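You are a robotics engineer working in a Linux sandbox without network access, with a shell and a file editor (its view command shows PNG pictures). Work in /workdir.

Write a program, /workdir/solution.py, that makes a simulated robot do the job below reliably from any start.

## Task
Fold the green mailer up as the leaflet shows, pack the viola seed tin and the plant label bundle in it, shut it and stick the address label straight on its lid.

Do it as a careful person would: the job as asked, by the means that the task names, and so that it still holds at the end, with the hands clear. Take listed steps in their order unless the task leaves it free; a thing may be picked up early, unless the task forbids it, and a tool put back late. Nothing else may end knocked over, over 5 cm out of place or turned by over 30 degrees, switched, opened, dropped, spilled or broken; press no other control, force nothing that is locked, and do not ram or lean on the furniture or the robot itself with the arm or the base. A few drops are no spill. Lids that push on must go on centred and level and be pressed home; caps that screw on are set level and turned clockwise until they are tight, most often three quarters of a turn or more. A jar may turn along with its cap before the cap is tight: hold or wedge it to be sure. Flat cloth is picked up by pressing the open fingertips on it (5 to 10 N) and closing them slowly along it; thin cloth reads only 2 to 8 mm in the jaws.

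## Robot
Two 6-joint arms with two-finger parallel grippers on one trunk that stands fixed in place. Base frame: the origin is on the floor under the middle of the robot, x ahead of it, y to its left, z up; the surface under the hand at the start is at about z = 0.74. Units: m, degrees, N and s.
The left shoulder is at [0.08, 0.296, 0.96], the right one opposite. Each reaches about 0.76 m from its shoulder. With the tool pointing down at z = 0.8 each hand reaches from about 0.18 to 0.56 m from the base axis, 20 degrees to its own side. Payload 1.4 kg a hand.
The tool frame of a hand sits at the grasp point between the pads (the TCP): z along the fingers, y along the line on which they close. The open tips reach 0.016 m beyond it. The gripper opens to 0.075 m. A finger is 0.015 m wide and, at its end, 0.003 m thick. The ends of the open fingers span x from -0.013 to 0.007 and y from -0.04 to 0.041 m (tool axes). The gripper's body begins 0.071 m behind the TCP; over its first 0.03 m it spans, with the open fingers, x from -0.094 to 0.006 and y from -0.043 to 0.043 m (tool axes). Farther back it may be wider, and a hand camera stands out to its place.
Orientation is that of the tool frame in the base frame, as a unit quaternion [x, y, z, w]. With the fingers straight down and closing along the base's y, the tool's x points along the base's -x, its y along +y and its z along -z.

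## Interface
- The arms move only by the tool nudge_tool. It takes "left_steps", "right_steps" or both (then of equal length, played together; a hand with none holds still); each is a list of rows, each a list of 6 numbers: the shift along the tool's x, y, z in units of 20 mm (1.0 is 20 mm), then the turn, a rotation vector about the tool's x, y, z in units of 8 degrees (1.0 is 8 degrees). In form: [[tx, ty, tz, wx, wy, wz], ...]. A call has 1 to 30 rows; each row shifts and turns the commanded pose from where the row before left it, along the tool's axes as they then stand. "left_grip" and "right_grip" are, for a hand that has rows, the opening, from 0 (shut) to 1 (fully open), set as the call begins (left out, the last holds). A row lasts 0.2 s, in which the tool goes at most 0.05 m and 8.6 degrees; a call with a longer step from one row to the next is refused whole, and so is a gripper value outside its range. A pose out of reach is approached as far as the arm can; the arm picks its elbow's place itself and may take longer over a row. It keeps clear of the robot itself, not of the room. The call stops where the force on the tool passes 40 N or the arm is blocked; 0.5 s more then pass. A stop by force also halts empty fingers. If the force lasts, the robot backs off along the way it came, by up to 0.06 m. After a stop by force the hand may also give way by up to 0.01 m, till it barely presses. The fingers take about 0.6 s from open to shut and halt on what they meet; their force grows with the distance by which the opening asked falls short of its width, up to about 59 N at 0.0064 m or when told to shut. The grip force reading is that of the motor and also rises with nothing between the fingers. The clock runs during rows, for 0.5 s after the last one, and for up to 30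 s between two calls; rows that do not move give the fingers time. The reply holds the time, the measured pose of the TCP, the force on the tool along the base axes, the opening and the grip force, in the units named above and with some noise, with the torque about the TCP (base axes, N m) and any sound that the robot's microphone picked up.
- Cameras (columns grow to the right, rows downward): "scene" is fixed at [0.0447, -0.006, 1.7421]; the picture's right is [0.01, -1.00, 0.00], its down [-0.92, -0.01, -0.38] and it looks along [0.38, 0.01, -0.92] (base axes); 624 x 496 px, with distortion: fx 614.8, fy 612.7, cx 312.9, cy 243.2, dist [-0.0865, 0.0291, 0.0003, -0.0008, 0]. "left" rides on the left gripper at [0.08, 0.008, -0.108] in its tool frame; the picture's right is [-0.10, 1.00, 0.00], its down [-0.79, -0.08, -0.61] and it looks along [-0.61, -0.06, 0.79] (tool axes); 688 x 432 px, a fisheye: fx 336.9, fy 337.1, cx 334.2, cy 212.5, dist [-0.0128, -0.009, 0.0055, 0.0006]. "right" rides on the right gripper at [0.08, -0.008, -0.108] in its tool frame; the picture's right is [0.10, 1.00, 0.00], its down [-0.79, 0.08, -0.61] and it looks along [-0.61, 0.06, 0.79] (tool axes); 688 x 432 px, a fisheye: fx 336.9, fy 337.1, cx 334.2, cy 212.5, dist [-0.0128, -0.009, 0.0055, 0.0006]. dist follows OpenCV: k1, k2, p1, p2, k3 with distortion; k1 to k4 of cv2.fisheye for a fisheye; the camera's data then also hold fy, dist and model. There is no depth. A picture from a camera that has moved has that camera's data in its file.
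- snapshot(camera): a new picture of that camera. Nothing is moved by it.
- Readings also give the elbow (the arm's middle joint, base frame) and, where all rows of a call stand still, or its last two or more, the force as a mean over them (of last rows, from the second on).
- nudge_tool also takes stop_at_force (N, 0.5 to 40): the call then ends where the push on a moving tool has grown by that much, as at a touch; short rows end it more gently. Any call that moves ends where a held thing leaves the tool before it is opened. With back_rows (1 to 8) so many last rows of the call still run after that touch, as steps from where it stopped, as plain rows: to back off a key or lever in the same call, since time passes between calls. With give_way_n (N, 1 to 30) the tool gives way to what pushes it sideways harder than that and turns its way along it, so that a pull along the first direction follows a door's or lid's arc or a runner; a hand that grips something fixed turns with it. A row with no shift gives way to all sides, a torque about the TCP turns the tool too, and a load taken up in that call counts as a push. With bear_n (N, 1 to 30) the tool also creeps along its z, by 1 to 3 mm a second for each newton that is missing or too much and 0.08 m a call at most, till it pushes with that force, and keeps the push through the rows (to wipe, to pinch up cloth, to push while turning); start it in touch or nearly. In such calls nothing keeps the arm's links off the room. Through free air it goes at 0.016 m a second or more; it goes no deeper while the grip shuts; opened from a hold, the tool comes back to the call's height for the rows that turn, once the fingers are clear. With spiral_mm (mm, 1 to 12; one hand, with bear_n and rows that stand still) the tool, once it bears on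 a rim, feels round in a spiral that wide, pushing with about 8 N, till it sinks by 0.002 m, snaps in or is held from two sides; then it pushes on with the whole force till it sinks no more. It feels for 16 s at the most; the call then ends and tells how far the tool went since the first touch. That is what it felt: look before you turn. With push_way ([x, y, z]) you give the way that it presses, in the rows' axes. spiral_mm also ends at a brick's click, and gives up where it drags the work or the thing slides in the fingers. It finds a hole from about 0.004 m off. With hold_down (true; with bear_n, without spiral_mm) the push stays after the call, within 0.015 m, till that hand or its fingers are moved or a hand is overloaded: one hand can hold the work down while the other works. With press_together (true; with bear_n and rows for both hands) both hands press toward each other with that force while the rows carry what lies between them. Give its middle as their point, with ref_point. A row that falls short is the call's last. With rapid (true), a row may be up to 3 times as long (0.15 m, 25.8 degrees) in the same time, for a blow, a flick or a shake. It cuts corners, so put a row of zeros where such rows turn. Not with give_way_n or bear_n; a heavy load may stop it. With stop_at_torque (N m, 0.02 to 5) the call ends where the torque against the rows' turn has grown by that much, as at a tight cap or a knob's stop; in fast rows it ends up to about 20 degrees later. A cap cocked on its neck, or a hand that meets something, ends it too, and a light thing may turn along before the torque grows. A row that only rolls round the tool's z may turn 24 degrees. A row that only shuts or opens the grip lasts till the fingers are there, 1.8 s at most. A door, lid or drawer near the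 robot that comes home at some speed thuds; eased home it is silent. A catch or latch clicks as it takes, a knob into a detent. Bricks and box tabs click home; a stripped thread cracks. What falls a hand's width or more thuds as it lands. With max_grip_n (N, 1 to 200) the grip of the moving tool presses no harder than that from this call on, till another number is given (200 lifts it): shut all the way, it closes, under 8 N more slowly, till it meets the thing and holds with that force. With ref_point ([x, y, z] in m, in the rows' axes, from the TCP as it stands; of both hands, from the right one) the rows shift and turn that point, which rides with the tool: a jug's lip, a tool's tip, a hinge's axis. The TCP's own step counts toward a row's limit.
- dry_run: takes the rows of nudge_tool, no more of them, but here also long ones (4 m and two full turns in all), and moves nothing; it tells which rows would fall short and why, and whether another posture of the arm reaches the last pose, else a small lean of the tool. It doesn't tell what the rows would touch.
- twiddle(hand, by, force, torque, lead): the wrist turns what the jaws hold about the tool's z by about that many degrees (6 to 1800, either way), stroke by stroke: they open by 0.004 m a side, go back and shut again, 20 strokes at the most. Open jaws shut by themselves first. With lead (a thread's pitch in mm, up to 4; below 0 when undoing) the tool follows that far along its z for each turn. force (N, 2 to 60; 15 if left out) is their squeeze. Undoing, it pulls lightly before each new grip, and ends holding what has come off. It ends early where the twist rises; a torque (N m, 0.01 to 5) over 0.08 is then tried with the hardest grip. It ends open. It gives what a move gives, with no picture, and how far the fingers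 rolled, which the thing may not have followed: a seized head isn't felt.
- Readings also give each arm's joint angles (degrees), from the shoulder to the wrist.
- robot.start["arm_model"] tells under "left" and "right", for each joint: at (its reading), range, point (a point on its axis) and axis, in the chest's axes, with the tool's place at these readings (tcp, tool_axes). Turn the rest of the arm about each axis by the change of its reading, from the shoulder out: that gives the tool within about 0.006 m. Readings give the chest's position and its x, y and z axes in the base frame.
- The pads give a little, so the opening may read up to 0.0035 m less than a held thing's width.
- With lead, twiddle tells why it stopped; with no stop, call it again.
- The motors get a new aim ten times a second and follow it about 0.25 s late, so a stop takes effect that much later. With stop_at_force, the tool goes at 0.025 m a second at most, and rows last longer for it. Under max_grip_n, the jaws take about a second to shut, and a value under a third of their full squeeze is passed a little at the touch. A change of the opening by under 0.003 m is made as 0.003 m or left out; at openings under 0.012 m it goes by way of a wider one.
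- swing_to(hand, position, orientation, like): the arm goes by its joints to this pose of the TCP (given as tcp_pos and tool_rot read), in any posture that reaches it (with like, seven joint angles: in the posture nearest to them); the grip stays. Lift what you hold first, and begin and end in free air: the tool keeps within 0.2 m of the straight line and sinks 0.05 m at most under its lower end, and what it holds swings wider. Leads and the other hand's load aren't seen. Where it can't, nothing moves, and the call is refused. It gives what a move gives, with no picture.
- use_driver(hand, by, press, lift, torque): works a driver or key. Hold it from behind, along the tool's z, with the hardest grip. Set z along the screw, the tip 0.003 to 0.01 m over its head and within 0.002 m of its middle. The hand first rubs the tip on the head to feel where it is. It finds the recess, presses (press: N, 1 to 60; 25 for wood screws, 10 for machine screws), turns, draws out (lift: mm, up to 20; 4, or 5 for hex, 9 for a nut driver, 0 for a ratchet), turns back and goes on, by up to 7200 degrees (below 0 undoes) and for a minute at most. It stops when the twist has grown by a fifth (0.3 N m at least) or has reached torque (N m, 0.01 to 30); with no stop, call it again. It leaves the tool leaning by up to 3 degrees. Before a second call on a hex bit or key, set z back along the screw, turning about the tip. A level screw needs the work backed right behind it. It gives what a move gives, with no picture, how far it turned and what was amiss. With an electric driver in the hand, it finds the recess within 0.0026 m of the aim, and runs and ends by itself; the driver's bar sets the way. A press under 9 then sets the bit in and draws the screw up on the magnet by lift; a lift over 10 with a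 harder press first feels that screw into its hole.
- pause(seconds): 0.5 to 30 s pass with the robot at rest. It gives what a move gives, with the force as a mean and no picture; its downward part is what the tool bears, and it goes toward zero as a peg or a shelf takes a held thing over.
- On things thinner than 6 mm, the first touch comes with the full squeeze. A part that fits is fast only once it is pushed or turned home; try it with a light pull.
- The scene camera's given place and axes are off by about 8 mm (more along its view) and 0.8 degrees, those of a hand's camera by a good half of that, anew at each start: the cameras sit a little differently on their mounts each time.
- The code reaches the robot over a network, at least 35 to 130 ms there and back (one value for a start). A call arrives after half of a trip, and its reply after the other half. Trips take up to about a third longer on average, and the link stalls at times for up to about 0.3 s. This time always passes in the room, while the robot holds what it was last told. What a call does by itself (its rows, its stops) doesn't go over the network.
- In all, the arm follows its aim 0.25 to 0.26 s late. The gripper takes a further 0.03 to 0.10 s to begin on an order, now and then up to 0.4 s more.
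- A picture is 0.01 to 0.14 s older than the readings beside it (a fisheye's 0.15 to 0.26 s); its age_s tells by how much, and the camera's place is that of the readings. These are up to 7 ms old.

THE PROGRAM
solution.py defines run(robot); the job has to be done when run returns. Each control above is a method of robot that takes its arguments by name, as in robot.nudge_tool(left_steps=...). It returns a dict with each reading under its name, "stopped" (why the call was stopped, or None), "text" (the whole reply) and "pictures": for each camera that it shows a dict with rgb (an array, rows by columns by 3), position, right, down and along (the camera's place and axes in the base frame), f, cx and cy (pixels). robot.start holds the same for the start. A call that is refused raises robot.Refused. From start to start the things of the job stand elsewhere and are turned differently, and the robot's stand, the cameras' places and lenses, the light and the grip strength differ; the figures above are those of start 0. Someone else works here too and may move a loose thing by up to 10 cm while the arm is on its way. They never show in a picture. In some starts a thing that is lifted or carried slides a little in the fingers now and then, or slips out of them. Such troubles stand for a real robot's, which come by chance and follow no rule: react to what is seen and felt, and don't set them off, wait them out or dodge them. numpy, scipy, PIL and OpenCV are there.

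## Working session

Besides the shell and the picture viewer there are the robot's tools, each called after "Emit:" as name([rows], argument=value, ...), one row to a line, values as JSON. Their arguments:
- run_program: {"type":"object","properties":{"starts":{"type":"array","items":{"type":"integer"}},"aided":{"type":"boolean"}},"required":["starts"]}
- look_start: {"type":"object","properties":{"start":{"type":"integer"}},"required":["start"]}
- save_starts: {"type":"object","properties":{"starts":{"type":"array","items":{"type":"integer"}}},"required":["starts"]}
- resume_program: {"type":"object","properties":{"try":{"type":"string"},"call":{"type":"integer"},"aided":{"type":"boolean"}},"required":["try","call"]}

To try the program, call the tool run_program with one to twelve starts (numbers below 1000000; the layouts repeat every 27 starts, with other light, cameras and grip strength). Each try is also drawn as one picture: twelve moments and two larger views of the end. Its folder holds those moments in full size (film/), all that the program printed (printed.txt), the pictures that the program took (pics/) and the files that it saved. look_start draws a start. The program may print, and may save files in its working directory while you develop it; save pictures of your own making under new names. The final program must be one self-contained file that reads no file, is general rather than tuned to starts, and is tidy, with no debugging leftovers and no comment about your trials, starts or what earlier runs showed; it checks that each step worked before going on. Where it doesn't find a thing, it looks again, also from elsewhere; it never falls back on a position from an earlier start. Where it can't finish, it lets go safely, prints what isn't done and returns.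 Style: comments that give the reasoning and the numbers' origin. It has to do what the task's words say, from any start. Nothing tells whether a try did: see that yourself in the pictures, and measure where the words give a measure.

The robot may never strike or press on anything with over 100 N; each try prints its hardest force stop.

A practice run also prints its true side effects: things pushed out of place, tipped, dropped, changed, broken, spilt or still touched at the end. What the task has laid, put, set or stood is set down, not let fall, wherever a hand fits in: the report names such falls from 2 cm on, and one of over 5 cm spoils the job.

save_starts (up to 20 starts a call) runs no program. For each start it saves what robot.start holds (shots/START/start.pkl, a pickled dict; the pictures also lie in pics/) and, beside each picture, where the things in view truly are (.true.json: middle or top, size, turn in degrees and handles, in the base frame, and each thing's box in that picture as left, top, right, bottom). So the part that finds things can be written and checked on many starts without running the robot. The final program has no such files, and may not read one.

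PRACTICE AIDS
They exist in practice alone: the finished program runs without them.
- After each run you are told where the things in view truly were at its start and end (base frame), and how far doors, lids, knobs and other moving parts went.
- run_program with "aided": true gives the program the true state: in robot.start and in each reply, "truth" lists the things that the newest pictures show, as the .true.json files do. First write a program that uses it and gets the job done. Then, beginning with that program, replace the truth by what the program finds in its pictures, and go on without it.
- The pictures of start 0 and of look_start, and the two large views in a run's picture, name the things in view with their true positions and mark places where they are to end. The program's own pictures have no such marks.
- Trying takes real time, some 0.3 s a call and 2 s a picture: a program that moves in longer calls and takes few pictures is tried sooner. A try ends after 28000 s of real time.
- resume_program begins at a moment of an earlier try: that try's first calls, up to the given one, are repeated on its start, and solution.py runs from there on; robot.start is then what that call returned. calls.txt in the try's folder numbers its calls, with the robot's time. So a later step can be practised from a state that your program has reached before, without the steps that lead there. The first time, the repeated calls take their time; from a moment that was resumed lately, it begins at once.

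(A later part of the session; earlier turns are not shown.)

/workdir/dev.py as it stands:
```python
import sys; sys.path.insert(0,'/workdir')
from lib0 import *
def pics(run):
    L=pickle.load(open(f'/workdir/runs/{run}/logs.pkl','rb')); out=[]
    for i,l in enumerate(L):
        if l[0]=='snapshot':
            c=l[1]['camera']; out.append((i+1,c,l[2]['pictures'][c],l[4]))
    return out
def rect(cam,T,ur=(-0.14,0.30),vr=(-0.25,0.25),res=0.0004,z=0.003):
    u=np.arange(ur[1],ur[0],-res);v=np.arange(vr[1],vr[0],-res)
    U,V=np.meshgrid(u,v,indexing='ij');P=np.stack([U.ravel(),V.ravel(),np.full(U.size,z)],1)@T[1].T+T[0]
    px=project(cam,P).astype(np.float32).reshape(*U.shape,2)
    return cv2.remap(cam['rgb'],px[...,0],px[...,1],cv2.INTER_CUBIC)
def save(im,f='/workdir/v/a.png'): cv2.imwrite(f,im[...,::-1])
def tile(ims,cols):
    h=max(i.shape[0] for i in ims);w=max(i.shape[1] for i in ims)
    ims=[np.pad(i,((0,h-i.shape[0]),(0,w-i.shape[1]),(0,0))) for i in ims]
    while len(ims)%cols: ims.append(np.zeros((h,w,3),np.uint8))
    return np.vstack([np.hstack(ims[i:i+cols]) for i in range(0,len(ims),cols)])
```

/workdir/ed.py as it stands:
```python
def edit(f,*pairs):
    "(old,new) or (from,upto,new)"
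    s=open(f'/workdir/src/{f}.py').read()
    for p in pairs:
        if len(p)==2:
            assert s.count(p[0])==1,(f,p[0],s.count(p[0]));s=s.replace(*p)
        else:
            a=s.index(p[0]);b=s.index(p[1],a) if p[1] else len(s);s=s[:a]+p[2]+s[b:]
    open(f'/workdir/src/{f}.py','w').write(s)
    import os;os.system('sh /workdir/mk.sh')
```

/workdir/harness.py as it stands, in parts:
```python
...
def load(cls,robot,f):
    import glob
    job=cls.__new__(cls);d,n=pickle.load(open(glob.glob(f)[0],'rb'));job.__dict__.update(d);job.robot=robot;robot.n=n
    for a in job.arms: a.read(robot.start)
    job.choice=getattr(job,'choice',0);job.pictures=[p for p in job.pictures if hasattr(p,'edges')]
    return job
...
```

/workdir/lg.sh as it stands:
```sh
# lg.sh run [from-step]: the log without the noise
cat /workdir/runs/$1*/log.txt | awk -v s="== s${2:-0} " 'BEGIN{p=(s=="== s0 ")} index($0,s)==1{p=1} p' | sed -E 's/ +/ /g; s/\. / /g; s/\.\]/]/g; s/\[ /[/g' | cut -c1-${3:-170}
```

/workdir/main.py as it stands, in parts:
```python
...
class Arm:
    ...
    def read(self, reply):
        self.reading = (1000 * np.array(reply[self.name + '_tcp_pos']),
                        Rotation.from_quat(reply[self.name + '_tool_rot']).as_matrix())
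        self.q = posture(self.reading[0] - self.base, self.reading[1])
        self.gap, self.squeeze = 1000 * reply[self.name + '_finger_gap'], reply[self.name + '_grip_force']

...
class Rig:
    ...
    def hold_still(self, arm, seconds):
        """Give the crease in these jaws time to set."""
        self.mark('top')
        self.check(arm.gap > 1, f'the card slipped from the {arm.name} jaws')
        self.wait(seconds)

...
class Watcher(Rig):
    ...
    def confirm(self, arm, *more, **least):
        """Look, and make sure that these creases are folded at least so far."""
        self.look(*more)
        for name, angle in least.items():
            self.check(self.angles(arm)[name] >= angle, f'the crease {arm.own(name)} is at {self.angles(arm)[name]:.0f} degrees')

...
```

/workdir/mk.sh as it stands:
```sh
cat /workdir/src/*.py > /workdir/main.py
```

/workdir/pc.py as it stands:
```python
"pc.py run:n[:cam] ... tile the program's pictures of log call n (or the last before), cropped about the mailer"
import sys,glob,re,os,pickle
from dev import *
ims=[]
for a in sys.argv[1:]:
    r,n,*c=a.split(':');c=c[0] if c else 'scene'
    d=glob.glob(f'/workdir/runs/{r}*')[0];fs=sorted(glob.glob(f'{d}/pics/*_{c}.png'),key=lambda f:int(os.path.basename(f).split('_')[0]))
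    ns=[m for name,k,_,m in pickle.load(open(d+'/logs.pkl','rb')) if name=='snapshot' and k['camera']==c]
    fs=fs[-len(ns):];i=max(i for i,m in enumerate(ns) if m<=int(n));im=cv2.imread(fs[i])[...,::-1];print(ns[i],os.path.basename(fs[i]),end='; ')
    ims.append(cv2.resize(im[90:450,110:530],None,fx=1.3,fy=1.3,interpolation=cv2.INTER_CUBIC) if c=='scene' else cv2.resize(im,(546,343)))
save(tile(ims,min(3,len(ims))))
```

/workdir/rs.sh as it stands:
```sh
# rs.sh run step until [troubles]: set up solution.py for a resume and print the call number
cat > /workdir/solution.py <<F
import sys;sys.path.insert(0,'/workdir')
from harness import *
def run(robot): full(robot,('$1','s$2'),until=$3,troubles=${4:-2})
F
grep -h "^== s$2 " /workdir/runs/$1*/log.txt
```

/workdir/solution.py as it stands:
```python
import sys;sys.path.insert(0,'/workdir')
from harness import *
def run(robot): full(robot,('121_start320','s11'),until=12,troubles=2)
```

Emit:
resume_program(try="121_start323", call=504, aided=true)

```text
start 323: the program ran to its end; ended at 1054 s after 60 calls; force stops 0; side effects: none; picture: runs/127_start323/film.png
truly, at the start (base frame, m): green mailer middle [0.283, 0.176, 0.741], turned -91.0 degrees; viola seed tin middle [0.284, 0.469, 0.748], turned -146.0 degrees; green mailer inside top [0.287, 0.176, 0.743], turned -91.0 degrees; plant label bundle middle [0.423, 0.414, 0.748], turned 161.0 degrees; address label middle [0.389, -0.252, 0.815], turned -101.0 degrees; green mailer right wall top middle [0.281, 0.019, 0.741], turned to 0.0 degrees (shut 90.0, open 0.0); green mailer right inner wall middle [0.28, -0.015, 0.741], turned to 0.0 degrees (shut 90.0, open 0.0); green mailer right outer wall middle [0.281, 0.052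, 0.741], turned to -0.0 degrees (shut 90.0, open 0.0); green mailer right front ear middle [0.199, 0.064, 0.741], turned to -0.0 degrees (shut 90.0, open 0.0); green mailer right back ear middle [0.364, 0.062, 0.741], turned to 0.0 degrees (shut 90.0, open 0.0); green mailer left wall top middle [0.286, 0.334, 0.741], turned to 0.0 degrees (shut 90.0, open 0.0); green mailer left outer wall middle [0.285, 0.3, 0.741], turned to -0.0 degrees (shut 90.0, open 0.0); green mailer left inner wall middle [0.286, 0.368, 0.741], turned to 0.0 degrees (shut 90.0, open 0.0); green mailer left back ear middle [0.368, 0.288, 0.741], turned to 0.0 degrees (shut 90.0, open 0.0); green mailer left front ear middle [0.202, 0.291, 0.741], turned to -0.0 degrees (shut 90.0, open 0.0); green mailer front wall middle [0.199, 0.178, 0.741], turned to -0.0 degrees (shut 90.0, open 0.0)
truly, at the end (base frame, m): green mailer middle [0.415, -0.011, 0.741], turned -91.0 degrees; viola seed tin middle [0.438, -0.018, 0.751], turned 89.0 degrees; green mailer inside top [0.419, -0.011, 0.743], turned -91.0 degrees; plant label bundle middle [0.389, -0.014, 0.751], turned 92.0 degrees; address label middle [0.389, -0.252, 0.815], turned -101.0 degrees; label feeder middle [0.429, -0.26, 0.777], turned -101.0 degrees; green mailer right lid wing middle [0.447, -0.095, 0.855], turned to 86.8 degrees (shut 90.0, open 0.0); green mailer left lid wing middle [0.45, 0.071, 0.855], turned to 87.7 degrees (shut 90.0, open 0.0); green mailer left wall top middle [0.416, 0.079, 0.803], turned to 76.0 degrees (shut 90.0, open 0.0); green mailer right wall top middle [0.413, -0.101, 0.802], turned to 92.8 degrees (shut 90.0, open 0.0); green mailer right outer wall middle [0.413, -0.105, 0.772], turned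 to 89.6 degrees (shut 90.0, open 0.0); green mailer left outer wall middle [0.416, 0.082, 0.772], turned to 89.7 degrees (shut 90.0, open 0.0); green mailer left inner wall middle [0.416, 0.075, 0.774], turned to 103.1 degrees (shut 90.0, open 0.0); green mailer right inner wall middle [0.413, -0.097, 0.772], turned to 86.5 degrees (shut 90.0, open 0.0); green mailer left back ear middle [0.446, 0.079, 0.771], turned to 89.8 degrees (shut 90.0, open 0.0); green mailer right back ear middle [0.444, -0.102, 0.771], turned to 89.5 degrees (shut 90.0, open 0.0)
truly, parts that move: green mailer right wall top turns from 90 (shut) to 0 (open) degrees: 0 at the start, 0 to 94.2 on the way, 92.8 at the end; green mailer right inner wall turns from 90 (shut) to 0 (open) degrees: 0 at the start, 0 to 87.4 on the way, 86.5 at the end; green mailer right outer wall turns from 90 (shut) to 0 (open) degrees: -0 at the start, -0 to 90.2 on the way, 89.6 at the end; green mailer right front ear turns from 90 (shut) to 0 (open) degrees: -0 at the start, -0 to -0 on the way, -0 at the end; green mailer right back ear turns from 90 (shut) to 0 (open) degrees: 0 at the start, 0 to 89.8 on the way, 89.5 at the end; green mailer left wall top turns from 90 (shut) to 0 (open) degrees: 0 at the start, 0 to 76.8 on the way, 76 at the end; green mailer left outer wall turns from 90 (shut) to 0 (open) degrees: -0 at the start, -0 to 90.3 on the way, 89.7 at the end; green mailer left inner wall turns from 90 (shut) to 0 (open) degrees: 0 at the start, 0 to 104.2 on the way, 103.1 at the end
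```

```bash
cd /workdir && sh lg.sh 127_ 11 200; sh rs.sh 121_start320 11 12 2
```

```text
== s11 fold the left wing call 504 clock 0 MB 104
508 pinched lwt=75 riw=87 rwt=93 | d [-2 2] 0 R[-12 85 29][3 -4 -1]g9.0
511 LOOK [404 -1 -1] lwt=82 rwt=82 riw=98 POSE [3.3 2.2 -0.1]
515 pinched llw=-4 lwt=75 riw=87 rwt=93 liw=104 | d [-3 -2] 0 L[50 101 116][-1 -1 -2]g2.1 R[-15 89 25][1 -4 -5]g9.0
517 top llw=66 l=-2 | d [-2 -3] 0 L[38 88 122][5 -3 4]g2.1 R[-14 89 26][1 -4 -4]g8.7
523 LOOK [406 0 -1] fw=92 l=4 llw=37 lwt=82 rwt=82 liw=98 riw=98 POSE [4.1 3.5 0.2]
526 wing llw=152 tf=66 lwt=75 fw=89 l=-6 riw=86 rwt=94 liw=104 | d [-4 -3] 0 L[38 49 122][9 -3 7]g0.0 R[-17 90 25][2 -4 -5]g8.7
534 LOOK [406 -2 -1] fw=92 l=-0 tf=71 llw=91 lwt=82 rwt=82 liw=98 riw=98
== s12 fold the right wing call 534 clock 989.6 MB 142
538 pinched lwt=76 fw=89 rwt=93 liw=104 | d [-3 -10] 0 L[-12 85 32][3 -5 2]g8.7
541 LOOK [406 -10 -1] rlw=-17 lwt=82 rwt=82 liw=98
545 pinched rlw=1 lwt=76 riw=86 rwt=93 liw=104 | d [-2 -2] 0 L[-14 91 28][1 -7 -2]g8.7 R[55 101 118][2 -1 0]g2.1
547 top rlw=66 | d [-1 -1] 0 L[-14 91 28][1 -7 -2]g8.7 R[39 86 121][6 -4 3]g2.1
553 LOOK [407 -10 -1] l=3 rlw=29 lwt=82 rwt=82 liw=98 riw=98
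556 wing llw=88 tf=65 rlw=148 lwt=77 l=-6 rwt=93 liw=104 | d [-2 -2] 0 L[-15 91 28][1 -7 -2]g8.7 R[37 49 121][10 -3 7]g0.0
564 LOOK [409 -10 0] fw=92 l=-0 tf=70 rlw=87 lwt=82 rwt=82 liw=98 POSE [2.9 4 -0 ]
== s11 fold the left wing call 516 clock 961.7 MB 486
```

Emit:
resume_program(try="121_start320", call=516, aided=true)

```text
start 320: the program ran to its end; ended at 1091 s after 60 calls; force stops 0; side effects: none; picture: runs/128_start320/film.png
truly, at the start (base frame, m): green mailer middle [0.373, -0.06, 0.741], turned -74.0 degrees; viola seed tin middle [0.405, 0.265, 0.748], turned 66.0 degrees; green mailer inside top [0.377, -0.059, 0.743], turned -74.0 degrees; plant label bundle middle [0.557, 0.219, 0.748], turned -26.0 degrees; address label middle [0.483, -0.332, 0.815], turned -90.0 degrees; green mailer right front ear middle [0.324, -0.191, 0.741], turned to -0.0 degrees (shut 90.0, open 0.0); green mailer right outer wall middle [0.406, -0.179, 0.741], turned to -0.0 degrees (shut 90.0, open 0.0); green mailer right wall top middle [0.415, -0.212, 0.741], turned to 0.0 degrees (shut 90.0, open 0.0); green mailer right inner wall middle [0.424, -0.244, 0.741], turned to 0.0 degrees (shut 90.0, open 0.0); green mailer front wall middle [0.292, -0.082, 0.741], turned to 0.0 degrees (shut 90.0, open 0.0); green mailer right back ear middle [0.483, -0.147, 0.741], turned to 0.0 degrees (shut 90.0, open 0.0); green mailer left inner wall middle [0.321, 0.124, 0.741], turned to 0.0 degrees (shut 90.0, open 0.0); green mailer left wall top middle [0.33, 0.092, 0.741], turned to 0.0 degrees (shut 90.0, open 0.0); green mailer left front ear middle [0.263, 0.027, 0.741], turned to -0.0 degrees (shut 90.0, open 0.0); green mailer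 back wall middle [0.454, -0.037, 0.741], turned to -0.0 degrees (shut 90.0, open 0.0); green mailer left outer wall middle [0.339, 0.06, 0.741], turned to -0.0 degrees (shut 90.0, open 0.0)
truly, at the end (base frame, m): green mailer middle [0.407, 0.003, 0.741], turned -94.0 degrees; viola seed tin middle [0.431, -0.006, 0.751], turned -94.0 degrees; green mailer inside top [0.411, 0.002, 0.743], turned -94.0 degrees; plant label bundle middle [0.382, 0.013, 0.751], turned -93.0 degrees; address label middle [0.483, -0.332, 0.815], turned -90.0 degrees; green mailer left lid wing middle [0.447, 0.084, 0.855], turned to 84.3 degrees (shut 90.0, open 0.0); green mailer left wall top middle [0.413, 0.093, 0.803], turned to 82.3 degrees (shut 90.0, open 0.0); green mailer right lid wing middle [0.435, -0.083, 0.855], turned to 86.7 degrees (shut 90.0, open 0.0); green mailer right wall top middle [0.401, -0.087, 0.802], turned to 92.7 degrees (shut 90.0, open 0.0); green mailer left outer wall middle [0.413, 0.096, 0.772], turned to 89.6 degrees (shut 90.0, open 0.0); green mailer right outer wall middle [0.401, -0.091, 0.772], turned to 89.5 degrees (shut 90.0, open 0.0); green mailer left inner wall middle [0.413, 0.089, 0.773], turned to 96.9 degrees (shut 90.0, open 0.0); green mailer right inner wall middle [0.401, -0.084, 0.772], turned to 86.6 degrees (shut 90.0, open 0.0); green mailer left back ear middle [0.444, 0.091, 0.771], turned to 89.5 degrees (shut 90.0, open 0.0); green mailer right back ear middle [0.431, -0.089, 0.771], turned to 89.5 degrees (shut 90.0, open 0.0); green mailer tuck flap middle [0.44, 0.0, 0.917], turned to 67.4 degrees (shut 90.0, open 0.0)
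truly, parts that move: green mailer right front ear turns from 90 (shut) to 0 (open) degrees: -0 at the start, -34.2 to 160.4 on the way, 90 at the end; green mailer right outer wall turns from 90 (shut) to 0 (open) degrees: -0 at the start, -0.7 to 90.5 on the way, 89.5 at the end; green mailer right wall top turns from 90 (shut) to 0 (open) degrees: 0 at the start, -1.3 to 99.4 on the way, 92.7 at the end; green mailer right inner wall turns from 90 (shut) to 0 (open) degrees: 0 at the start, -1.3 to 111.9 on the way, 86.6 at the end; green mailer front wall turns from 90 (shut) to 0 (open) degrees: 0 at the start, 0 to 148.4 on the way, 89.5 at the end; green mailer right back ear turns from 90 (shut) to 0 (open) degrees: 0 at the start, -27.2 to 158.3 on the way, 89.5 at the end; green mailer left inner wall turns from 90 (shut) to 0 (open) degrees: 0 at the start, -0.1 to 110.3 on the way, 96.9 at the end; green mailer left wall top turns from 90 (shut) to 0 (open) degrees: 0 at the start, -0.1 to 94.7 on the way, 82.3 at the end
```

```bash
cd /workdir && sh lg.sh 128_ 11 200
```

```text
== s11 fold the left wing call 516 clock 0 MB 104
520 pinched riw=87 fw=89 rwt=94 | d [-2 1] 0 R[-16 89 30][-1 -1 0]g8.9
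523 LOOK [389 7 -3] rwt=82 riw=98
527 pinched riw=87 rwt=94 | d [-1 1] 0 L[56 104 116][0 2 -2]g2.2 R[-18 86 26][-3 -3 -4]g8.9
529 top llw=65 | d [-0 1] 0 L[36 91 119][3 0 1]g2.2 R[-17 86 26][-3 -3 -4]g8.9
535 LOOK [390 10 -2] l=3 tf=71 llw=26 rwt=82 riw=98
538 wing llw=144 l=-6 tf=68 riw=86 rwt=94 | d [-1 -1] 0 L[36 53 122][9 1 8]g0.0 R[-19 88 26][-2 -4 -4]g8.9
546 LOOK [390 10 -4] fw=92 l=-2 llw=86 rlw=-1 rwt=82 riw=98
== s12 fold the right wing call 546 clock 1026.0 MB 142
550 pinched fw=89 rwt=93 | d [-1 -5] 0 L[-13 87 32][2 -3 2]g8.9
553 LOOK [390 4 -4] fw=92 bw=91 tf=71 rwt=82
557 pinched fw=89 riw=86 rwt=93 | d [-1 1] 0 L[-17 90 27][-1 -5 -3]g8.9 R[55 101 117][0 -1 -1]g2.2
559 top rlw=65 | d [-1 1] 0 L[-17 90 27][-1 -5 -3]g8.9 R[35 87 120][2 -3 2]g2.2
565 LOOK [390 5 -4] fw=92 rlw=35 rwt=82 riw=98
568 wing rlw=148 l=-5 tf=67 fw=90 riw=86 rwt=93 | d [-2 -0] 0 L[-17 89 27][0 -5 -3]g8.9 R[36 49 123][9 -3 8]g0.0
576 LOOK [391 7 -3] fw=92 l=-2 rlw=88 rwt=82 riw=98
```

```bash
cd /workdir && python - <<'E'
from ed import edit
edit('8_pack',("        self.hold_still(arm, 4)\n","        self.hold_still(arm, 8)\n"),("        self.confirm(arm, wing=20)\n","        self.confirm(arm, wing=18)\n"))
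E
sh lg.sh 121_start318 8 200 | head -40; echo; sh lg.sh 121_start327 10 200 | head -14; echo; sh lg.sh 121_start325 14 200; echo; sh lg.sh 121_start326 14 200; cat src/9_label.py
```

```text
== s8 pack the seed tin call 396 clock 777.7 MB 484
397 score 0.28 [7.5 -14.3 0 ] | d [1 0] 0 
403 gripped score 0.68 [-1 -5 0] 0 fw=89 | d [1 1] 0 L[-172 290 7][-4 -3 0]g54.3
 ! 404 stopped in row 6 (left hand): the held thing left the tool; the commanded pose is now the measured one
405 TROUBLE While trying to pack the seed tin: the viola seed tin slipped from the jaws.
424 LOOK [399 136 -2] fw=92
425 score 0.28 [9 -14.9 0 ] | d [2 -0] 0 
431 gripped score 0.68 [2 -1 0] 0 fw=89 | d [1 0] 0 L[-176 283 7][-1 -1 0]g55.7
 ! 432 stopped in row 9 (left hand): the held thing left the tool; the commanded pose is now the measured one
433 TROUBLE While trying to pack the seed tin: the viola seed tin slipped from the jaws.
452 LOOK [399 136 -2] 
453 score 0.28 [11.6 -17.1 0 ] | d [2 0] 0 
459 gripped score 0.67 [-1 -3 0] -0 | d [1 1] 0 L[-133 278 6][-4 0 -1]g54.3
464 above score 0.68 [0.5 -1 -0 ] -90 | d [2 1] 0 L[-3 -9 86][-1 1 0]g54.3
466 seated | d [2 0] 0 L[11 -7 14][-4 2 -1]g54.3
470 pushed | d [2 0] 1 L[17 -11 20][1 -1 1]g42.5
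478 LOOK [400 136 -1] fw=92
479 score 0.77 [22.6 -12.8 0 ] | d [1 -0] 0 
== s9 pack the label bundle call 479 clock 909.5 MB 484
480 score 0.19 [37 -30.2 0 ] | d [1 -0] 0 
 plan [400 136 -1] Llid=15
 plan -> [420 -30 20]
485 pinched fw=89 | d [1 -3] 0 L[-13 89 32][2 -1 2]g8.8
493 LOOK [417 -28 20] fw=92
499 gripped score 0.66 [-0.5 2 0 ] -0 fw=89 | d [-2 -0] 0 L[185 412 4][-2 1 -3]g21.3
504 above score 0.63 [5.4 -18.7 -0 ] 89 | d [-2 -1] 0 L[-14 -19 87][7 -14 5]g21.3
506 seated | d [-2 -1] 0 L[-26 14 9][-1 1 0]g21.3
514 LOOK [417 -29 20] fw=92
515 score 0.78 [-22.2 -4.2 0 ] | d [-2 -1] 0 
== s10 fold the tuck flap call 515 clock 966.2 MB 484
 plan [417 -29 20] Lj5=4
 plan -> [390 0 0]
520 pinched fw=89 | d [-2 -2] 0 L[-16 89 30][-1 0 0]g8.8
528 LOOK [386 2 0] fw=92
532 pinched fw=89 | d [-1 4] 0 R[-12 87 31][3 -2 1]g8.8
535 LOOK [387 6 0] 
539 pinched tf=13 l=3 | d [2 1] -2 L[43 56 196][-2 1 -1]g2.9 R[-16 91 28][0 -3 -2]g8.8
541 top tf=120 rwt=95 riw=86 l=-5 | d [-5 2] -5 L[16 59 161][-20 4 21]g5.1 R[-21 88 25][-5 -6 -5]g9.5
551 LOOK [380 8 -2] bw=90 l=-1 tf=76 llw=1 rwt=82 riw=98
== s11 fold the left wing call 551 clock 1044.2 MB 484

== s10 fold the tuck flap call 529 clock 966.0 MB 485
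 plan [428 -9 25] Lj5=3
533 pinched | d [-1 3] 0 R[-15 87 31][0 -2 1]g8.9
536 LOOK [427 -6 25] llw=-25 ERR llw=-25(-16)
541 pinched l=7 tf=20 llw=-16 | d [4 -1] -2 L[33 55 194][-3 0 -2]g6.7 R[-16 89 28][-1 -3 -2]g8.9
541 TROUBLE While trying to fold the tuck flap: the left jaws shut on 6.7 mm.
561 LOOK [430 -4 22] tf=7
 plan [430 -4 22] Lj5=2
565 pinched | d [1 2] 0 R[-12 89 31][3 -1 1]g8.9
568 LOOK [431 -1 22] 
572 pinched tf=21 | d [2 -1] -2 L[27 56 194][-1 1 -1]g5.6 R[-16 91 28][2 -1 -2]g8.9
574 top l=-4 tf=118 rwt=93 riw=87 | d [1 -7] -8 L[26 51 162][-2 -4 26]g13.3 R[-22 94 23][-5 2 -7]g10.4
584 LOOK [432 -4 18] l=1 tf=71 llw=-13 rwt=82 riw=98
== s11 fold the left wing call 584 clock 1081.0 MB 485

== s14 stick on the label call 569 clock 1067.3 MB 463
570 hold 3 rwt=92 liw=86 riw=87 lwt=94 l=91 llw=88 | d [-1 -2] 0 L[3 170 131][-5 -1 -2]g52.3
 plan [367 21 3] Rchest=7
 plan -> [400 -15 0]
577 LOOK [408 -22 1] lwt=82 rwt=82 liw=98 riw=98
583 pinched rwt=92 liw=86 lwt=94 | d [-1 -1] 0 R[-130 412 87][5 3 10]g0.5
587 score 0.77 [4 -0.6 0 ] 2.3 riw=87 | d [-1 -1] 0 R[-14 17 114][1 -2 -1]g0.5
590 touch | d [-1 -1] 0 R[-17 17 103][0 -2 -1]g0.5
592 down | d [-2 1] -1 R[-29 16 75][2 -2 10]g0.2
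595 pinned | d [-2 1] -1 L[7 -15 65][-4 0 4]g0.0 R[-29 16 76][3 -2 10]g0.5
598 out | d [-3 0] -2 L[6 -15 64][-5 0 3]g0.0 R[-62 19 73][1 0 3]g12.5
612 LOOK [406 -20 -1] lwt=82 rwt=82 liw=98 riw=98 ex 0.77
613 score 0.80 [1.6 -1.2 0 ] 4.6 rwt=92 liw=86 riw=87 lwt=94 | d [-1 -2] 0 

== s14 stick on the label call 545 clock 1035.6 MB 476
546 hold 3 rwt=92 riw=88 fw=89 l=91 | d [-1 2] 0 R[1 172 130][-3 -1 -3]g52.4
 plan [368 -2 -5] Rj3=2 Rchest=7
 plan -> [420 -15 0]
553 LOOK [429 -18 -1] l=88 rwt=82 riw=98
559 pinched rwt=92 riw=88 l=91 | d [-1 3] 0 R[11 362 84][7 0 7]g0.4
563 score 0.76 [-4 3.5 0 ] 1.1 | d [-1 3] 0 R[-19 18 112][-4 -1 -3]g0.4
566 touch | d [-1 3] 0 R[-16 25 96][-5 2 -4]g0.4
568 down | d [-1 3] 0 R[-26 20 77][-1 -3 12]g0.4
571 pinned | d [-1 3] 0 L[14 -15 67][3 0 6]g0.0 R[-26 19 77][-1 -3 13]g0.4
574 out | d [-1 3] -1 L[14 -15 66][3 0 5]g0.0 R[-61 20 71][-4 -3 1]g12.5
588 LOOK [428 -19 -1] l=85 rwt=82 riw=98 ERR l=85(91) ex 0.74
589 score 0.82 [3 0.5 0 ] 3.4 rwt=92 riw=88 l=91 | d [-1 3] 0 
# ---------------------------------------------------------------------------- the label

LABEL_PLACE = vec(-1, 19, 61)  # on the shut lid as the leaflet shows it, in the right hand's mirrored frame
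LOOSE_LABEL = LABEL._replace(height=0)  # off its feeder
LABEL_END = vec(-LABEL.length / 2, 0, LABEL.height)  # the end that hangs over the feeder
# Ways to hold it: turned between the pads, and with the hand rolled over. The last two bring the
# wrist to its end over the lid, which counts against them.
LABEL_HOLDS = [about(Y, twist) @ about(Z, flip) for twist, flip in ((0, 0), (15, 0), (-15, 0), (30, 0), (-15, 180), (0, 180))]
HOLD_COSTS = (0, 1.5, 3, 4.5, 8, 10)
# From that end: above it, before it, on it, and three points of the way up.
PEEL = [LABEL_END + vec(u, 0, z) for u, z in ((-20, 60), (-10, 4), (15, 2), (12, 15), (7, 40), (0, 90))]


def on_label(lean, hold):
    """The right hand's jaws, one above the other, for a label that lies along u."""
    return leaning(lean, 0, -90) @ hold


class Labeller(Packer):
    """The address label, from its feeder onto the lid."""

    def __init__(self, robot):
        super().__init__(robot)
        self.choice = 0  # of the holds

    def hold_costs(self):
        """What each hold lacks at the feeder, in degrees from the joints' ends and mm from the trunk.
        A wall stands at the table's right end, so the arm had better not stick out far either."""
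        arm, costs = self.right, []
        for hold, cost in zip(LABEL_HOLDS, HOLD_COSTS):
            postures = [arm.joints_at(To(point, on_label(42, hold)), self.room.places[LABEL]) for point in PEEL]
            room = min(arm.chest_room(chest_guards(*arm.told_pose(q))) for q in postures)
            out = max((radii - centres[:, 1]).max() for centres, radii in map(arm.balls, postures))
            costs.append(cost + max(0, 10 - leeway(np.array(postures)).min()) + max(0, 10 - room) + max(0, out - 555) / 3)
        return np.array(costs)

    def peel(self):
        """Pinch the end that hangs over the feeder and lift the label off from that end."""
        arm, turn, (above, before, on, *way_up) = self.right, on_label(42, LABEL_HOLDS[self.choice]), PEEL

        def approach(frame):
            self.check(self.hold_costs()[self.choice] < self.hold_costs().min() + 10, 'the feeder was moved')
            self.go(arm, To(above, turn), frame=frame, gap=34, stride=35, still=1)

        frame = self.hover(LABEL, approach)
        self.go(arm, To(before, turn), frame=frame, stride=10)
        # The feeder's edge is only 8 mm beyond the fingertips. Jaws that catch it try again less deep;
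        # those that slide off it are stopped as if they had lost something, but do have the label.
        for back in (0, 5, 9):
            self.go(arm, To(on - back * turn[:, 2]), frame=frame, gap=34, stride=10, still=2)
            with suppress(Trouble):
                self.pinch(arm, 20, between=(-1, 2))
            if arm.gap < 2:
                break
        self.check(arm.gap < 2, 'the jaws caught the feeder')
        self.grip = Grip(LABEL, frame, on, turn, 42)
        self.go(arm, *map(To, way_up), frame=frame, stride=10, still=1)

    def lay(self, hold):
        """The far end touches first; the rest is lowered about it, so that it cannot land askew."""
        arm, free, aside = self.right, LABEL.length / 2 - PEEL[2][0], 0  # free is the length beyond the fingertips

        def held(slope, lean, off=-1):
            return To(LABEL_PLACE + vec(LABEL.length / 2, aside, off) - free * about(Y, slope) @ X, on_label(lean, hold))

        self.go(arm, To(vec(0, 150, 175), on_label(50, hold)), held(37, 58, 45), held(37, 58, 12), stride=25, still=1)
        picture, middle = self.picture('scene'), MIRROR @ held(37, 58, 12).point + (free - LABEL.length / 2) * about(Y, 37) @ X
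        seen = self.sight_at(LOOSE_LABEL, [picture], middle, 25, about(Y, 37))
        self.mark(f'score {seen.score:.2f} {seen.shift} {seen.yaw:.1f}')
        if seen.score < 0.7 and self.notice(LABEL, [picture], 130):
            self.grip = None
            raise Trouble('the label stayed on its feeder')
        # It may have slid or swivelled between the pads. A turn of under 3 degrees is as likely the picture's error.
        if seen.score > 0.7 and abs(seen.yaw) < 25:
            swivel = seen.yaw * (abs(seen.yaw) > 3)
            hold, aside = about(Y, swivel) @ hold, seen.shift[1] - (free - LABEL.length / 2) * np.sin(np.radians(swivel))
            free += 0.8 * seen.shift[0]
            self.go(arm, held(37, 58, 12), still=1)
        self.go(arm, held(37, 58), stride=4, still=1)
        self.mark('touch')
        self.go(arm, held(28, 60), held(18, 62), held(10, 62), held(4, 62), stride=4, still=1)
        self.mark('down')

    def let_go_of_label(self):
        """The glue holds on to the lower finger. So the left hand sticks the far end down, against
        swivelling, and then pins the middle."""
        far, middle = (MIRROR @ LABEL_PLACE + vec(u, 4, 0) for u in (31, 12))
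        self.go(self.left, To(vec(20, 120, 160), leaning(-5, -30, -90)), To(far + 40 * Z), To(far + 8 * Z), gap=0)
        self.go(self.left, To(far, rows=3), To(push=-8 * Z, rows=3), To(rows=2), To(far + 14 * Z, push=0, rows=3),
                To(middle + 14 * Z), To(middle, rows=4), To(push=-8 * Z, rows=3))
        self.mark('pinned')
        start = self.aimed_at(self.right) + 6 * leaning(62, 0, -90)[:, 1]
        self.go(self.right, To(start, rows=2), gap=12, still=2)
        self.grip, self.loose = None, []
        self.go(self.right, To(start - 35 * X), stride=4)
        self.mark('out')
        self.go(self.right, To(start + vec(-40, 20, 40)))
        self.unpin(self.left, READY)
        self.go(self.right, READY)

    def rub_label(self):
        arm = self.right
        for u, v in ((15, 18), (15, -18), (33, 0), (-10, 0), (-33, 0), (-33, -20), (-33, 20)):
            point = LABEL_PLACE + vec(u, v, 0)
            self.go(arm, To(point + 18 * Z, leaning(12, -10)), To(point, rows=4), To(push=-5 * Z, rows=2), To(rows=1),
                    To(point + 18 * Z, push=0, rows=2), gap=0)
        self.ready(arm)

    def stick(self):
        if LABEL in self.loose:
            self.lay(LABEL_HOLDS[self.choice])
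            self.let_go_of_label()
        self.rub_label()

    def inspect(self):
        """The label has to show on the lid, wholly within it and straight, and the lid has to be shut."""
        self.confirm(self.right, lid=SHUT)
        seen = self.sight_at(LOOSE_LABEL, self.pictures, MIRROR @ LABEL_PLACE, 40)
        self.mark(f'score {seen.score:.2f} {seen.shift} {seen.yaw:.1f}')
        if seen.score < 0.6:
            self.loose.append(LABEL)
            raise Trouble('the label does not show on the lid')
        # The lid is 104 mm deep, which leaves the label 10 mm at either end.
        if abs(seen.yaw) > 5 or abs(seen.shift[0]) > 10:
            print(f'Not well done: the label is {abs(seen.yaw):.0f} degrees askew and {norm(seen.shift):.0f} mm off its place.')

    def label(self):
        if LABEL in self.loose and not self.carrier():
            self.notice(LABEL, self.pictures, 130)
            self.choice = self.hold_costs().argmin()
            self.mark(f'hold {self.choice}')
            self.place_for(Labeller.stick, {(): 0})
            self.peel()
        self.stick()
        self.inspect()
```

```bash
cd /workdir && cat w4.py; python w4.py 121 119 118 117 116 2>&1 | tail -50; python pc.py 121_start327:572 121_start327:574 121_start318:541 121_start325:587 121_start325:592 121_start325:613
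```

```text
import pickle,glob,sys,re,numpy as np
for d in sorted(sum([glob.glob(f'runs/{r}_*') for r in sys.argv[1:]],[])):
    try: L=pickle.load(open(d+'/logs.pkl','rb'))
    except Exception: continue
    last={};out=[]
    for nm,k,r,m in L:
        if nm!='snapshot': continue
        for t in r.get('truth',[]):
            if t['name'] in('viola seed tin','plant label bundle','address label','label feeder') and 'centre' in t:
                c=1000*np.array(t['centre']);p=last.get(t['name'])
                if p is not None and np.linalg.norm(c-p[0])>5 and abs(c[2]-p[0][2])<1 and c[2] not in (751,802) and (c[2]<750 or c[2]>770 and t['name'][0] in 'al'): out.append(f"{t['name'].split()[-1]} {np.linalg.norm(c-p[0]):.0f}mm@{p[1]}-{m}")
                last[t['name']]=c,m
    sc=re.findall(r'score (0\.\d\d \[.*?\] -?\d+\.\d)',open(d+'/log.txt').read())
    print(d[5:].ljust(12),*out,'|',*[re.sub(r' +',' ',s) for s in sc])
119_start132 bundle 64mm@59-64 | 0.39 [-11.4 7. -0. ] 83.7 0.80 [ 2.6 -2. 0. ] -3.7
119_start139 | 0.78 [ 6. -2. 0.] 0.9 0.82 [-1. 0.5 0. ] 1.7
119_start28  | 0.67 [ 6.5 -10.9 -0. ] 38.9 0.80 [-4.5 1. 0. ] -2.9
119_start37  | 0.80 [ 6. -0.5 0. ] 0.3 0.82 [ 0.5 -0.5 0. ] -0.3
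119_start43  | 0.80 [ 3. 4. -0.] 0.0 0.81 [ 5.5 -1. 0. ] -1.1
121_start318 tin 6mm@403-419 | 0.78 [ 3. -2.5 -0. ] -0.6 0.83 [-0. -1. 0.] -0.6
121_start319 | 0.75 [-6. -3.5 -0. ] -0.6 0.83 [ 0.5 -1.5 0. ] -0.6
121_start320 tin 8mm@184-189 | 0.79 [6. 2. 0.] 0.3 0.82 [-0.5 -2. 0. ] 0.6
121_start321 | 0.78 [-0.5 3. -0. ] 0.6 0.83 [ 1. -1.5 0. ] 0.3
121_start322 | 0.75 [-1.5 5.6 0. ] -1.1 0.83 [ 0. -3.5 0. ] -0.6
121_start323 | 0.77 [ 3.5 -4. -0. ] -1.7 0.82 [-0.5 -1. 0. ] -0.3
121_start324 | 0.79 [ 2.5 -0.5 -0. ] 0.9 0.83 [0.5 0.5 0. ] 0.3
121_start325 bundle 6mm@161-163 | 0.77 [ 4. -0.6 0. ] 2.3 0.80 [ 1.6 -1.2 0. ] 4.6
121_start326 | 0.76 [-4. 3.5 0. ] 1.1 0.82 [3. 0.5 0. ] 3.4
121_start327 bundle 28mm@160-162 | 0.36 [ 22.3 -41.3 0. ] -8.5 0.81 [ 2.5 -6. 0. ] -1.7
572 598_scene.png; 574 600_scene.png; 541 570_scene.png; 587 616_scene.png; 592 621_scene.png; 613 642_scene.png; 
```

View /workdir/v/a.png

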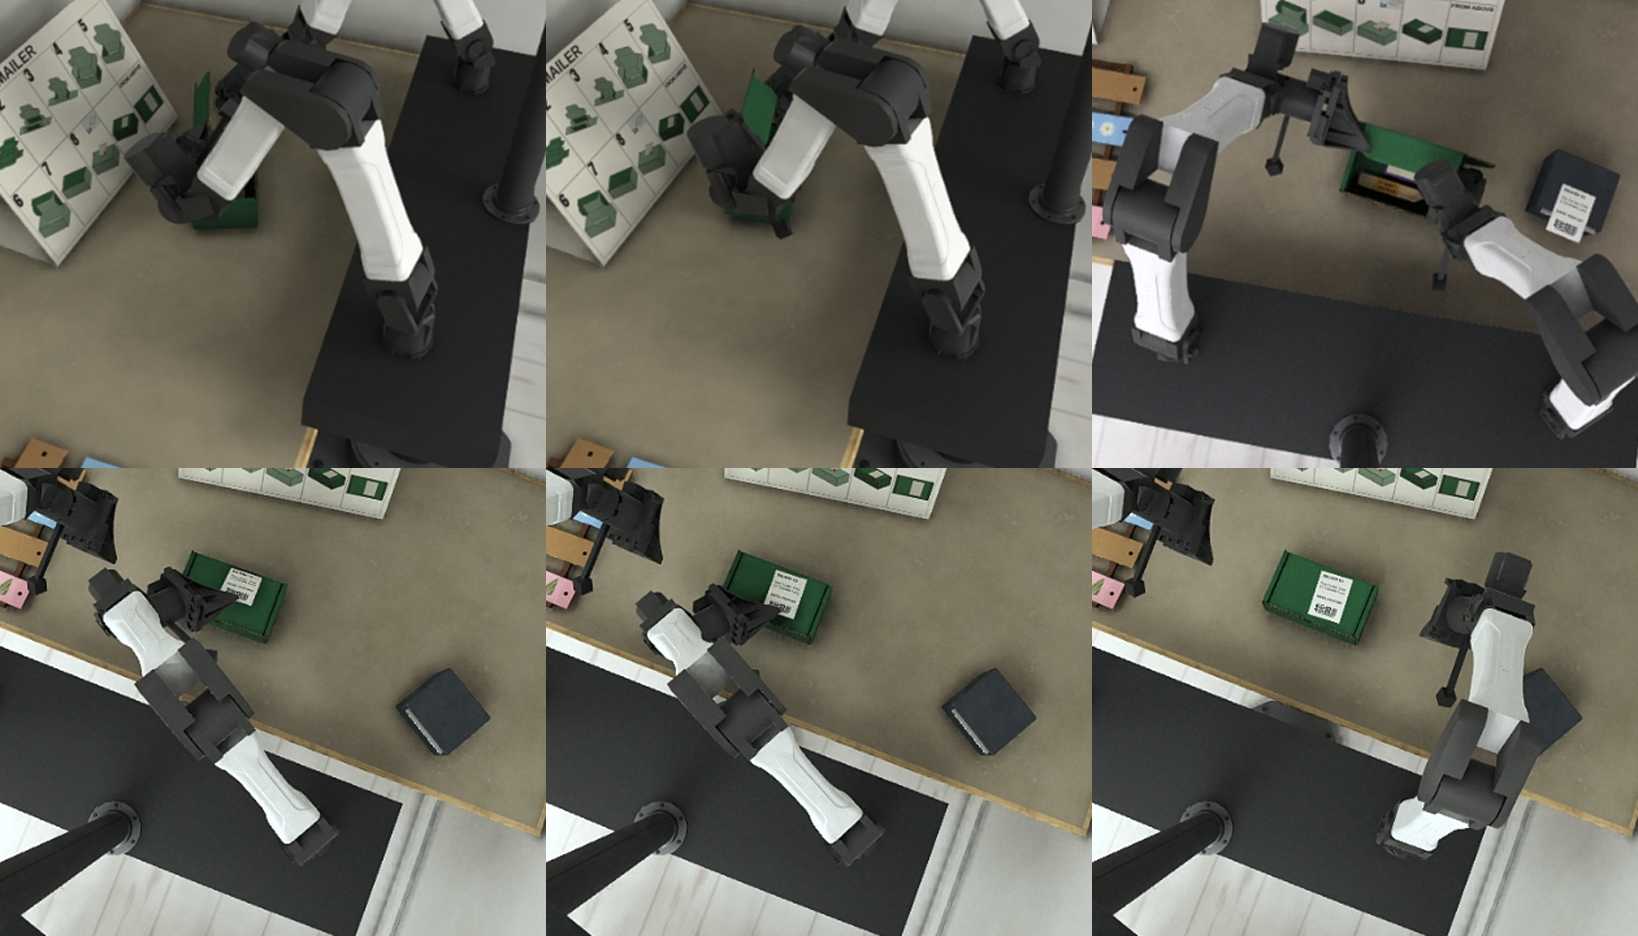

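```bash
cd /workdir && cat > w5.py <<'E'
import pickle,glob,sys,re,numpy as np
for d in sorted(sum([glob.glob(f'runs/{r}_*') for r in sys.argv[1:]],[])):
    try: L=pickle.load(open(d+'/logs.pkl','rb'))
    except Exception: continue
    T={}
    for nm,k,r,m in L:
        if nm=='snapshot':
            for t in r.get('truth',[]): T[t['name']]=t
    txt=open(d+'/log.txt').read()
    if 'address label' not in T or 'green mailer lid' not in T or '== s14' not in txt: continue
    txt=txt[txt.index('== s14'):]
    a,b=(np.array(T[f'green mailer {s} outer wall']['centre']) if f'green mailer {s} outer wall' in T else np.zeros(3) for s in('left','right'))
    yaw=T['green mailer lid']['yaw'];lab=T['address label']
    h=re.findall(r'hold (\d)',txt);sc=re.findall(r'score (0\.\d\d) \[.*?\] (-?\d+\.\d)',txt)
    dn=re.findall(r'down .*R\[.*?\]\[(.*?)\]',txt)
    print(d[5:].ljust(12),'hold',*h,'true',round((lab['yaw']-yaw+45)%90-45,1),'seen',*[f'{s}:{y}' for s,y in sc],'down',*dn)
E
python w5.py '10[3-9]' '11?' 121
```

```text
Traceback (most recent call last):
  File "/workdir/w5.py", line 13, in <module>
    yaw=T['green mailer lid']['yaw'];lab=T['address label']
        ~~~~~~~~~~~~~~~~~~~~~^^^^^^^
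KeyError: 'yaw'
```

```bash
cd /workdir && python - <<'E'
import pickle
L=pickle.load(open('runs/121_start325/logs.pkl','rb'))
for nm,k,r,m in L[::-1]:
    if nm=='snapshot' and k['camera']=='scene':
        for t in r['truth']: print({a:b for a,b in t.items() if a!='box'})
        break
E
```

```text
{'name': 'address label', 'centre': [0.408, -0.039, 0.802], 'size': [0.06, 0.085, 0.0], 'yaw': -86.0, 'tilt': 2, 'foot_top_z': [0.8, 0.804]}
{'name': 'green mailer right wall top', 'centre': [0.405, -0.112, 0.802], 'moves': 'turns', 'axis': [-1.0, 0.01, 0.0], 'pivot': [0.405, -0.115, 0.802], 'now': 91.9, 'shut_open': [90.0, 0.0]}
{'name': 'green mailer left wall top', 'centre': [0.406, 0.069, 0.802], 'moves': 'turns', 'axis': [1.0, -0.01, 0.0], 'pivot': [0.406, 0.072, 0.802], 'now': 93.8, 'shut_open': [90.0, 0.0]}
{'name': 'green mailer left outer wall', 'centre': [0.406, 0.072, 0.772], 'moves': 'turns', 'axis': [1.0, -0.01, 0.0], 'pivot': [0.406, 0.072, 0.741], 'now': 89.6, 'shut_open': [90.0, 0.0]}
{'name': 'green mailer right outer wall', 'centre': [0.405, -0.115, 0.772], 'moves': 'turns', 'axis': [-1.0, 0.01, 0.0], 'pivot': [0.405, -0.115, 0.741], 'now': 89.6, 'shut_open': [90.0, 0.0]}
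{'name': 'green mailer left lid wing', 'centre': [0.407, 0.061, 0.778], 'handles': [[0.398, 0.062, 0.756]], 'moves': 'turns', 'axis': [-1.0, 0.01, -0.04], 'pivot': [0.408, 0.061, 0.8], 'now': 89.0, 'shut_open': [90.0, 0.0]}
{'name': 'green mailer left inner wall', 'centre': [0.406, 0.065, 0.772], 'handles': [[0.406, 0.065, 0.75]], 'moves': 'turns', 'axis': [1.0, -0.01, 0.0], 'pivot': [0.406, 0.066, 0.802], 'now': 85.5, 'shut_open': [90.0, 0.0]}
{'name': 'green mailer right lid wing', 'centre': [0.406, -0.104, 0.778], 'handles': [[0.396, -0.104, 0.756]], 'moves': 'turns', 'axis': [1.0, -0.01, 0.04], 'pivot': [0.407, -0.103, 0.8], 'now': 89.0, 'shut_open': [90.0, 0.0]}
{'name': 'green mailer right inner wall', 'centre': [0.405, -0.108, 0.772], 'handles': [[0.405, -0.107, 0.75]], 'moves': 'turns', 'axis': [-1.0, 0.01, 0.0], 'pivot': [0.405, -0.108, 0.802], 'now': 87.4, 'shut_open': [90.0, 0.0]}
{'name': 'green mailer lid', 'centre': [0.406, -0.021, 0.8], 'moves': 'turns', 'axis': [-0.01, -1.0, 0.0], 'pivot': [0.458, -0.022, 0.802], 'now': 91.4, 'shut_open': [90.0, 0.0]}
{'name': 'green mailer front wall', 'centre': [0.352, -0.021, 0.772], 'moves': 'turns', 'axis': [0.01, 1.0, 0.0], 'pivot': [0.352, -0.021, 0.741], 'now': 89.3, 'shut_open': [90.0, 0.0]}
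{'name': 'green mailer back wall', 'centre': [0.458, -0.022, 0.772], 'moves': 'turns', 'axis': [-0.01, -1.0, 0.0], 'pivot': [0.459, -0.022, 0.741], 'now': 91.1, 'shut_open': [90.0, 0.0]}
{'name': 'label feeder', 'centre': [0.344, -0.467, 0.777], 'size': [0.12, 0.118, 0.075], 'yaw': -121.0, 'tilt': 0, 'foot_top_z': [0.74, 0.815]}
{'name': 'cover card', 'centre': [0.358, 0.435, 0.751], 'size': [0.176, 0.054, 0.004], 'yaw': -89.0, 'tilt': 0, 'foot_top_z': [0.749, 0.753]}
{'name': 'batten rest', 'centre': [0.406, 0.435, 0.744], 'size': [0.108, 0.34, 0.009], 'yaw': -90.0, 'tilt': 0, 'foot_top_z': [0.74, 0.749]}
{'name': 'blue blotter', 'centre': [0.443, 0.435, 0.751], 'size': [0.176, 0.054, 0.004], 'yaw': -89.0, 'tilt': 0, 'foot_top_z': [0.749, 0.753]}
```

```bash
cd /workdir && sed -i "s/yaw=T\['green mailer lid'\]\['yaw'\]/yaw=np.degrees(np.arctan2(*(np.array(T['green mailer lid']['axis'])[1::-1])))/" w5.py && python w5.py '10[3-9]' '11?' 121
```

```text
103_start0   hold true -0.6 seen down 0 0 3
103_start1   hold true -0.6 seen down 1 0 5
103_start3   hold true -0.7 seen down 1 0 2
103_start4   hold true -0.1 seen down  3 -1  5
103_start5   hold true -0.1 seen down 1 0 0
103_start6   hold true 0.0 seen down 1 1 3
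104_start10  hold true -0.6 seen down -1 -1  3
104_start11  hold true 2.9 seen down  0 -1  4
104_start17  hold true 15.0 seen down
105_start2   hold true -0.7 seen 0.83:-0.0 down -3 -1  2
106_start13  hold true -0.4 seen 0.80:-0.6 0.82:-0.6 down -3  0  1
106_start16  hold true 0.9 seen 0.78:3.1 0.80:0.9 down  1 -1  2
106_start18  hold true -0.3 seen 0.78:-0.3 0.83:0.0 down 1 0 1
106_start19  hold true -0.4 seen 0.80:-0.6 0.81:-0.6 down 0 0 4
106_start20  hold true 24.4 seen down
106_start21  hold true -1.4 seen 0.80:-0.6 0.83:-1.4 down 1 0 3
106_start22  hold true -0.6 seen 0.77:0.0 0.83:-0.3 down 0 0 2
106_start23  hold true 0.4 seen 0.76:0.3 0.81:0.6 down 0 0 2
106_start25  hold true -1.6 seen down
107_start26  hold 0 true -1.4 seen 0.81:-1.4 0.82:-1.4 down 0 1 3
108_start20  hold 5 5 true 29.0 seen down
109_start20  hold 4 true -0.0 seen 0.73:0.0 0.81:-0.6 down 1 0 3
110_start25  hold 5 true -1.3 seen 0.77:-1.1 0.81:-1.1 down 2 1 3
111_start12  hold 0 true -1.0 seen 0.78:-0.9 0.81:-0.9 down 1 1 0
111_start14  hold 0 true 1.0 seen 0.80:0.6 0.83:0.9 down 0 0 3
111_start15  hold 0 true 0.1 seen 0.78:0.3 0.82:0.3 down -1  2  2
111_start24  hold 0 true -0.7 seen 0.77:-1.4 0.83:0.0 down  1 -4  1
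111_start26  hold 0 true -1.4 seen 0.80:-1.7 0.82:-1.4 down 0 1 1
111_start7   hold 1 true 1.3 seen 0.79:1.1 0.82:0.9 down  1 -1  3
111_start8   hold 0 true -1.0 seen 0.75:-2.0 0.82:-1.4 down 0 1 0
111_start9   hold 0 true 0.0 seen 0.78:-0.8 0.84:-0.3 down 1 1 2
115_start28  hold 3 true 7.4 seen 0.65:31.7 0.79:5.4 down  3  0 13
115_start29  hold 3 true 2.9 seen 0.79:2.0 0.81:2.9 down -2 -1 14
115_start31  hold 1 true -0.4 seen 0.77:-0.6 0.83:-0.3 down 0 0 4
115_start37  hold 0 true 0.4 seen 0.80:1.2 0.82:0.3 down -3 -1  3
115_start38  hold 5 true -1.5 seen 0.77:-0.3 0.82:-0.3 down 1 0 1
115_start44  hold 0 true 0.1 seen 0.77:-0.6 0.83:0.0 down 0 2 1
115_start47  hold 4 true -1.4 seen 0.76:-1.1 0.83:-1.1 down  0 -1  4
115_start49  hold 1 true 0.0 seen 0.74:-0.6 0.83:-0.3 down -3 -1  1
115_start52  hold 5 true -0.9 seen 0.76:-0.3 0.80:-0.6 down 1 1 2
119_start132 hold 0 true -0.4 seen 0.39:83.7 0.80:-3.7 down 1 2 2
119_start139 hold 1 true 1.4 seen 0.78:0.9 0.82:1.7 down 1 0 3
119_start28  hold 3 true 0.6 seen 0.67:38.9 0.80:-2.9 down  1  0 15
119_start37  hold 0 true 0.0 seen 0.80:0.3 0.82:-0.3 down -1  0  3
119_start43  hold 5 true -1.0 seen 0.80:0.0 0.81:-1.1 down  3 -1  6
121_start318 hold 0 true -0.7 seen 0.78:-0.6 0.83:-0.6 down 1 0 2
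121_start319 hold 1 true 0.1 seen 0.75:-0.6 0.83:-0.6 down -2  1  0
121_start320 hold 0 true 0.6 seen 0.79:0.3 0.82:0.6 down 1 0 1
121_start321 hold 0 true 0.4 seen 0.78:0.6 0.83:0.3 down 0 0 3
121_start322 hold 4 true -1.0 seen 0.75:-1.1 0.83:-0.6 down 1 0 1
121_start323 hold 0 true -1.1 seen 0.77:-1.7 0.82:-0.3 down 1 0 1
121_start324 hold 0 true 0.7 seen 0.79:0.9 0.83:0.3 down -1  0  4
121_start325 hold 3 true 4.6 seen 0.77:2.3 0.80:4.6 down  2 -2 10
121_start326 hold 3 true 4.0 seen 0.76:1.1 0.82:3.4 down -1 -3 12
121_start327 hold 0 true 0.7 seen 0.36:-8.5 0.81:-1.7 down -1  0  2
```

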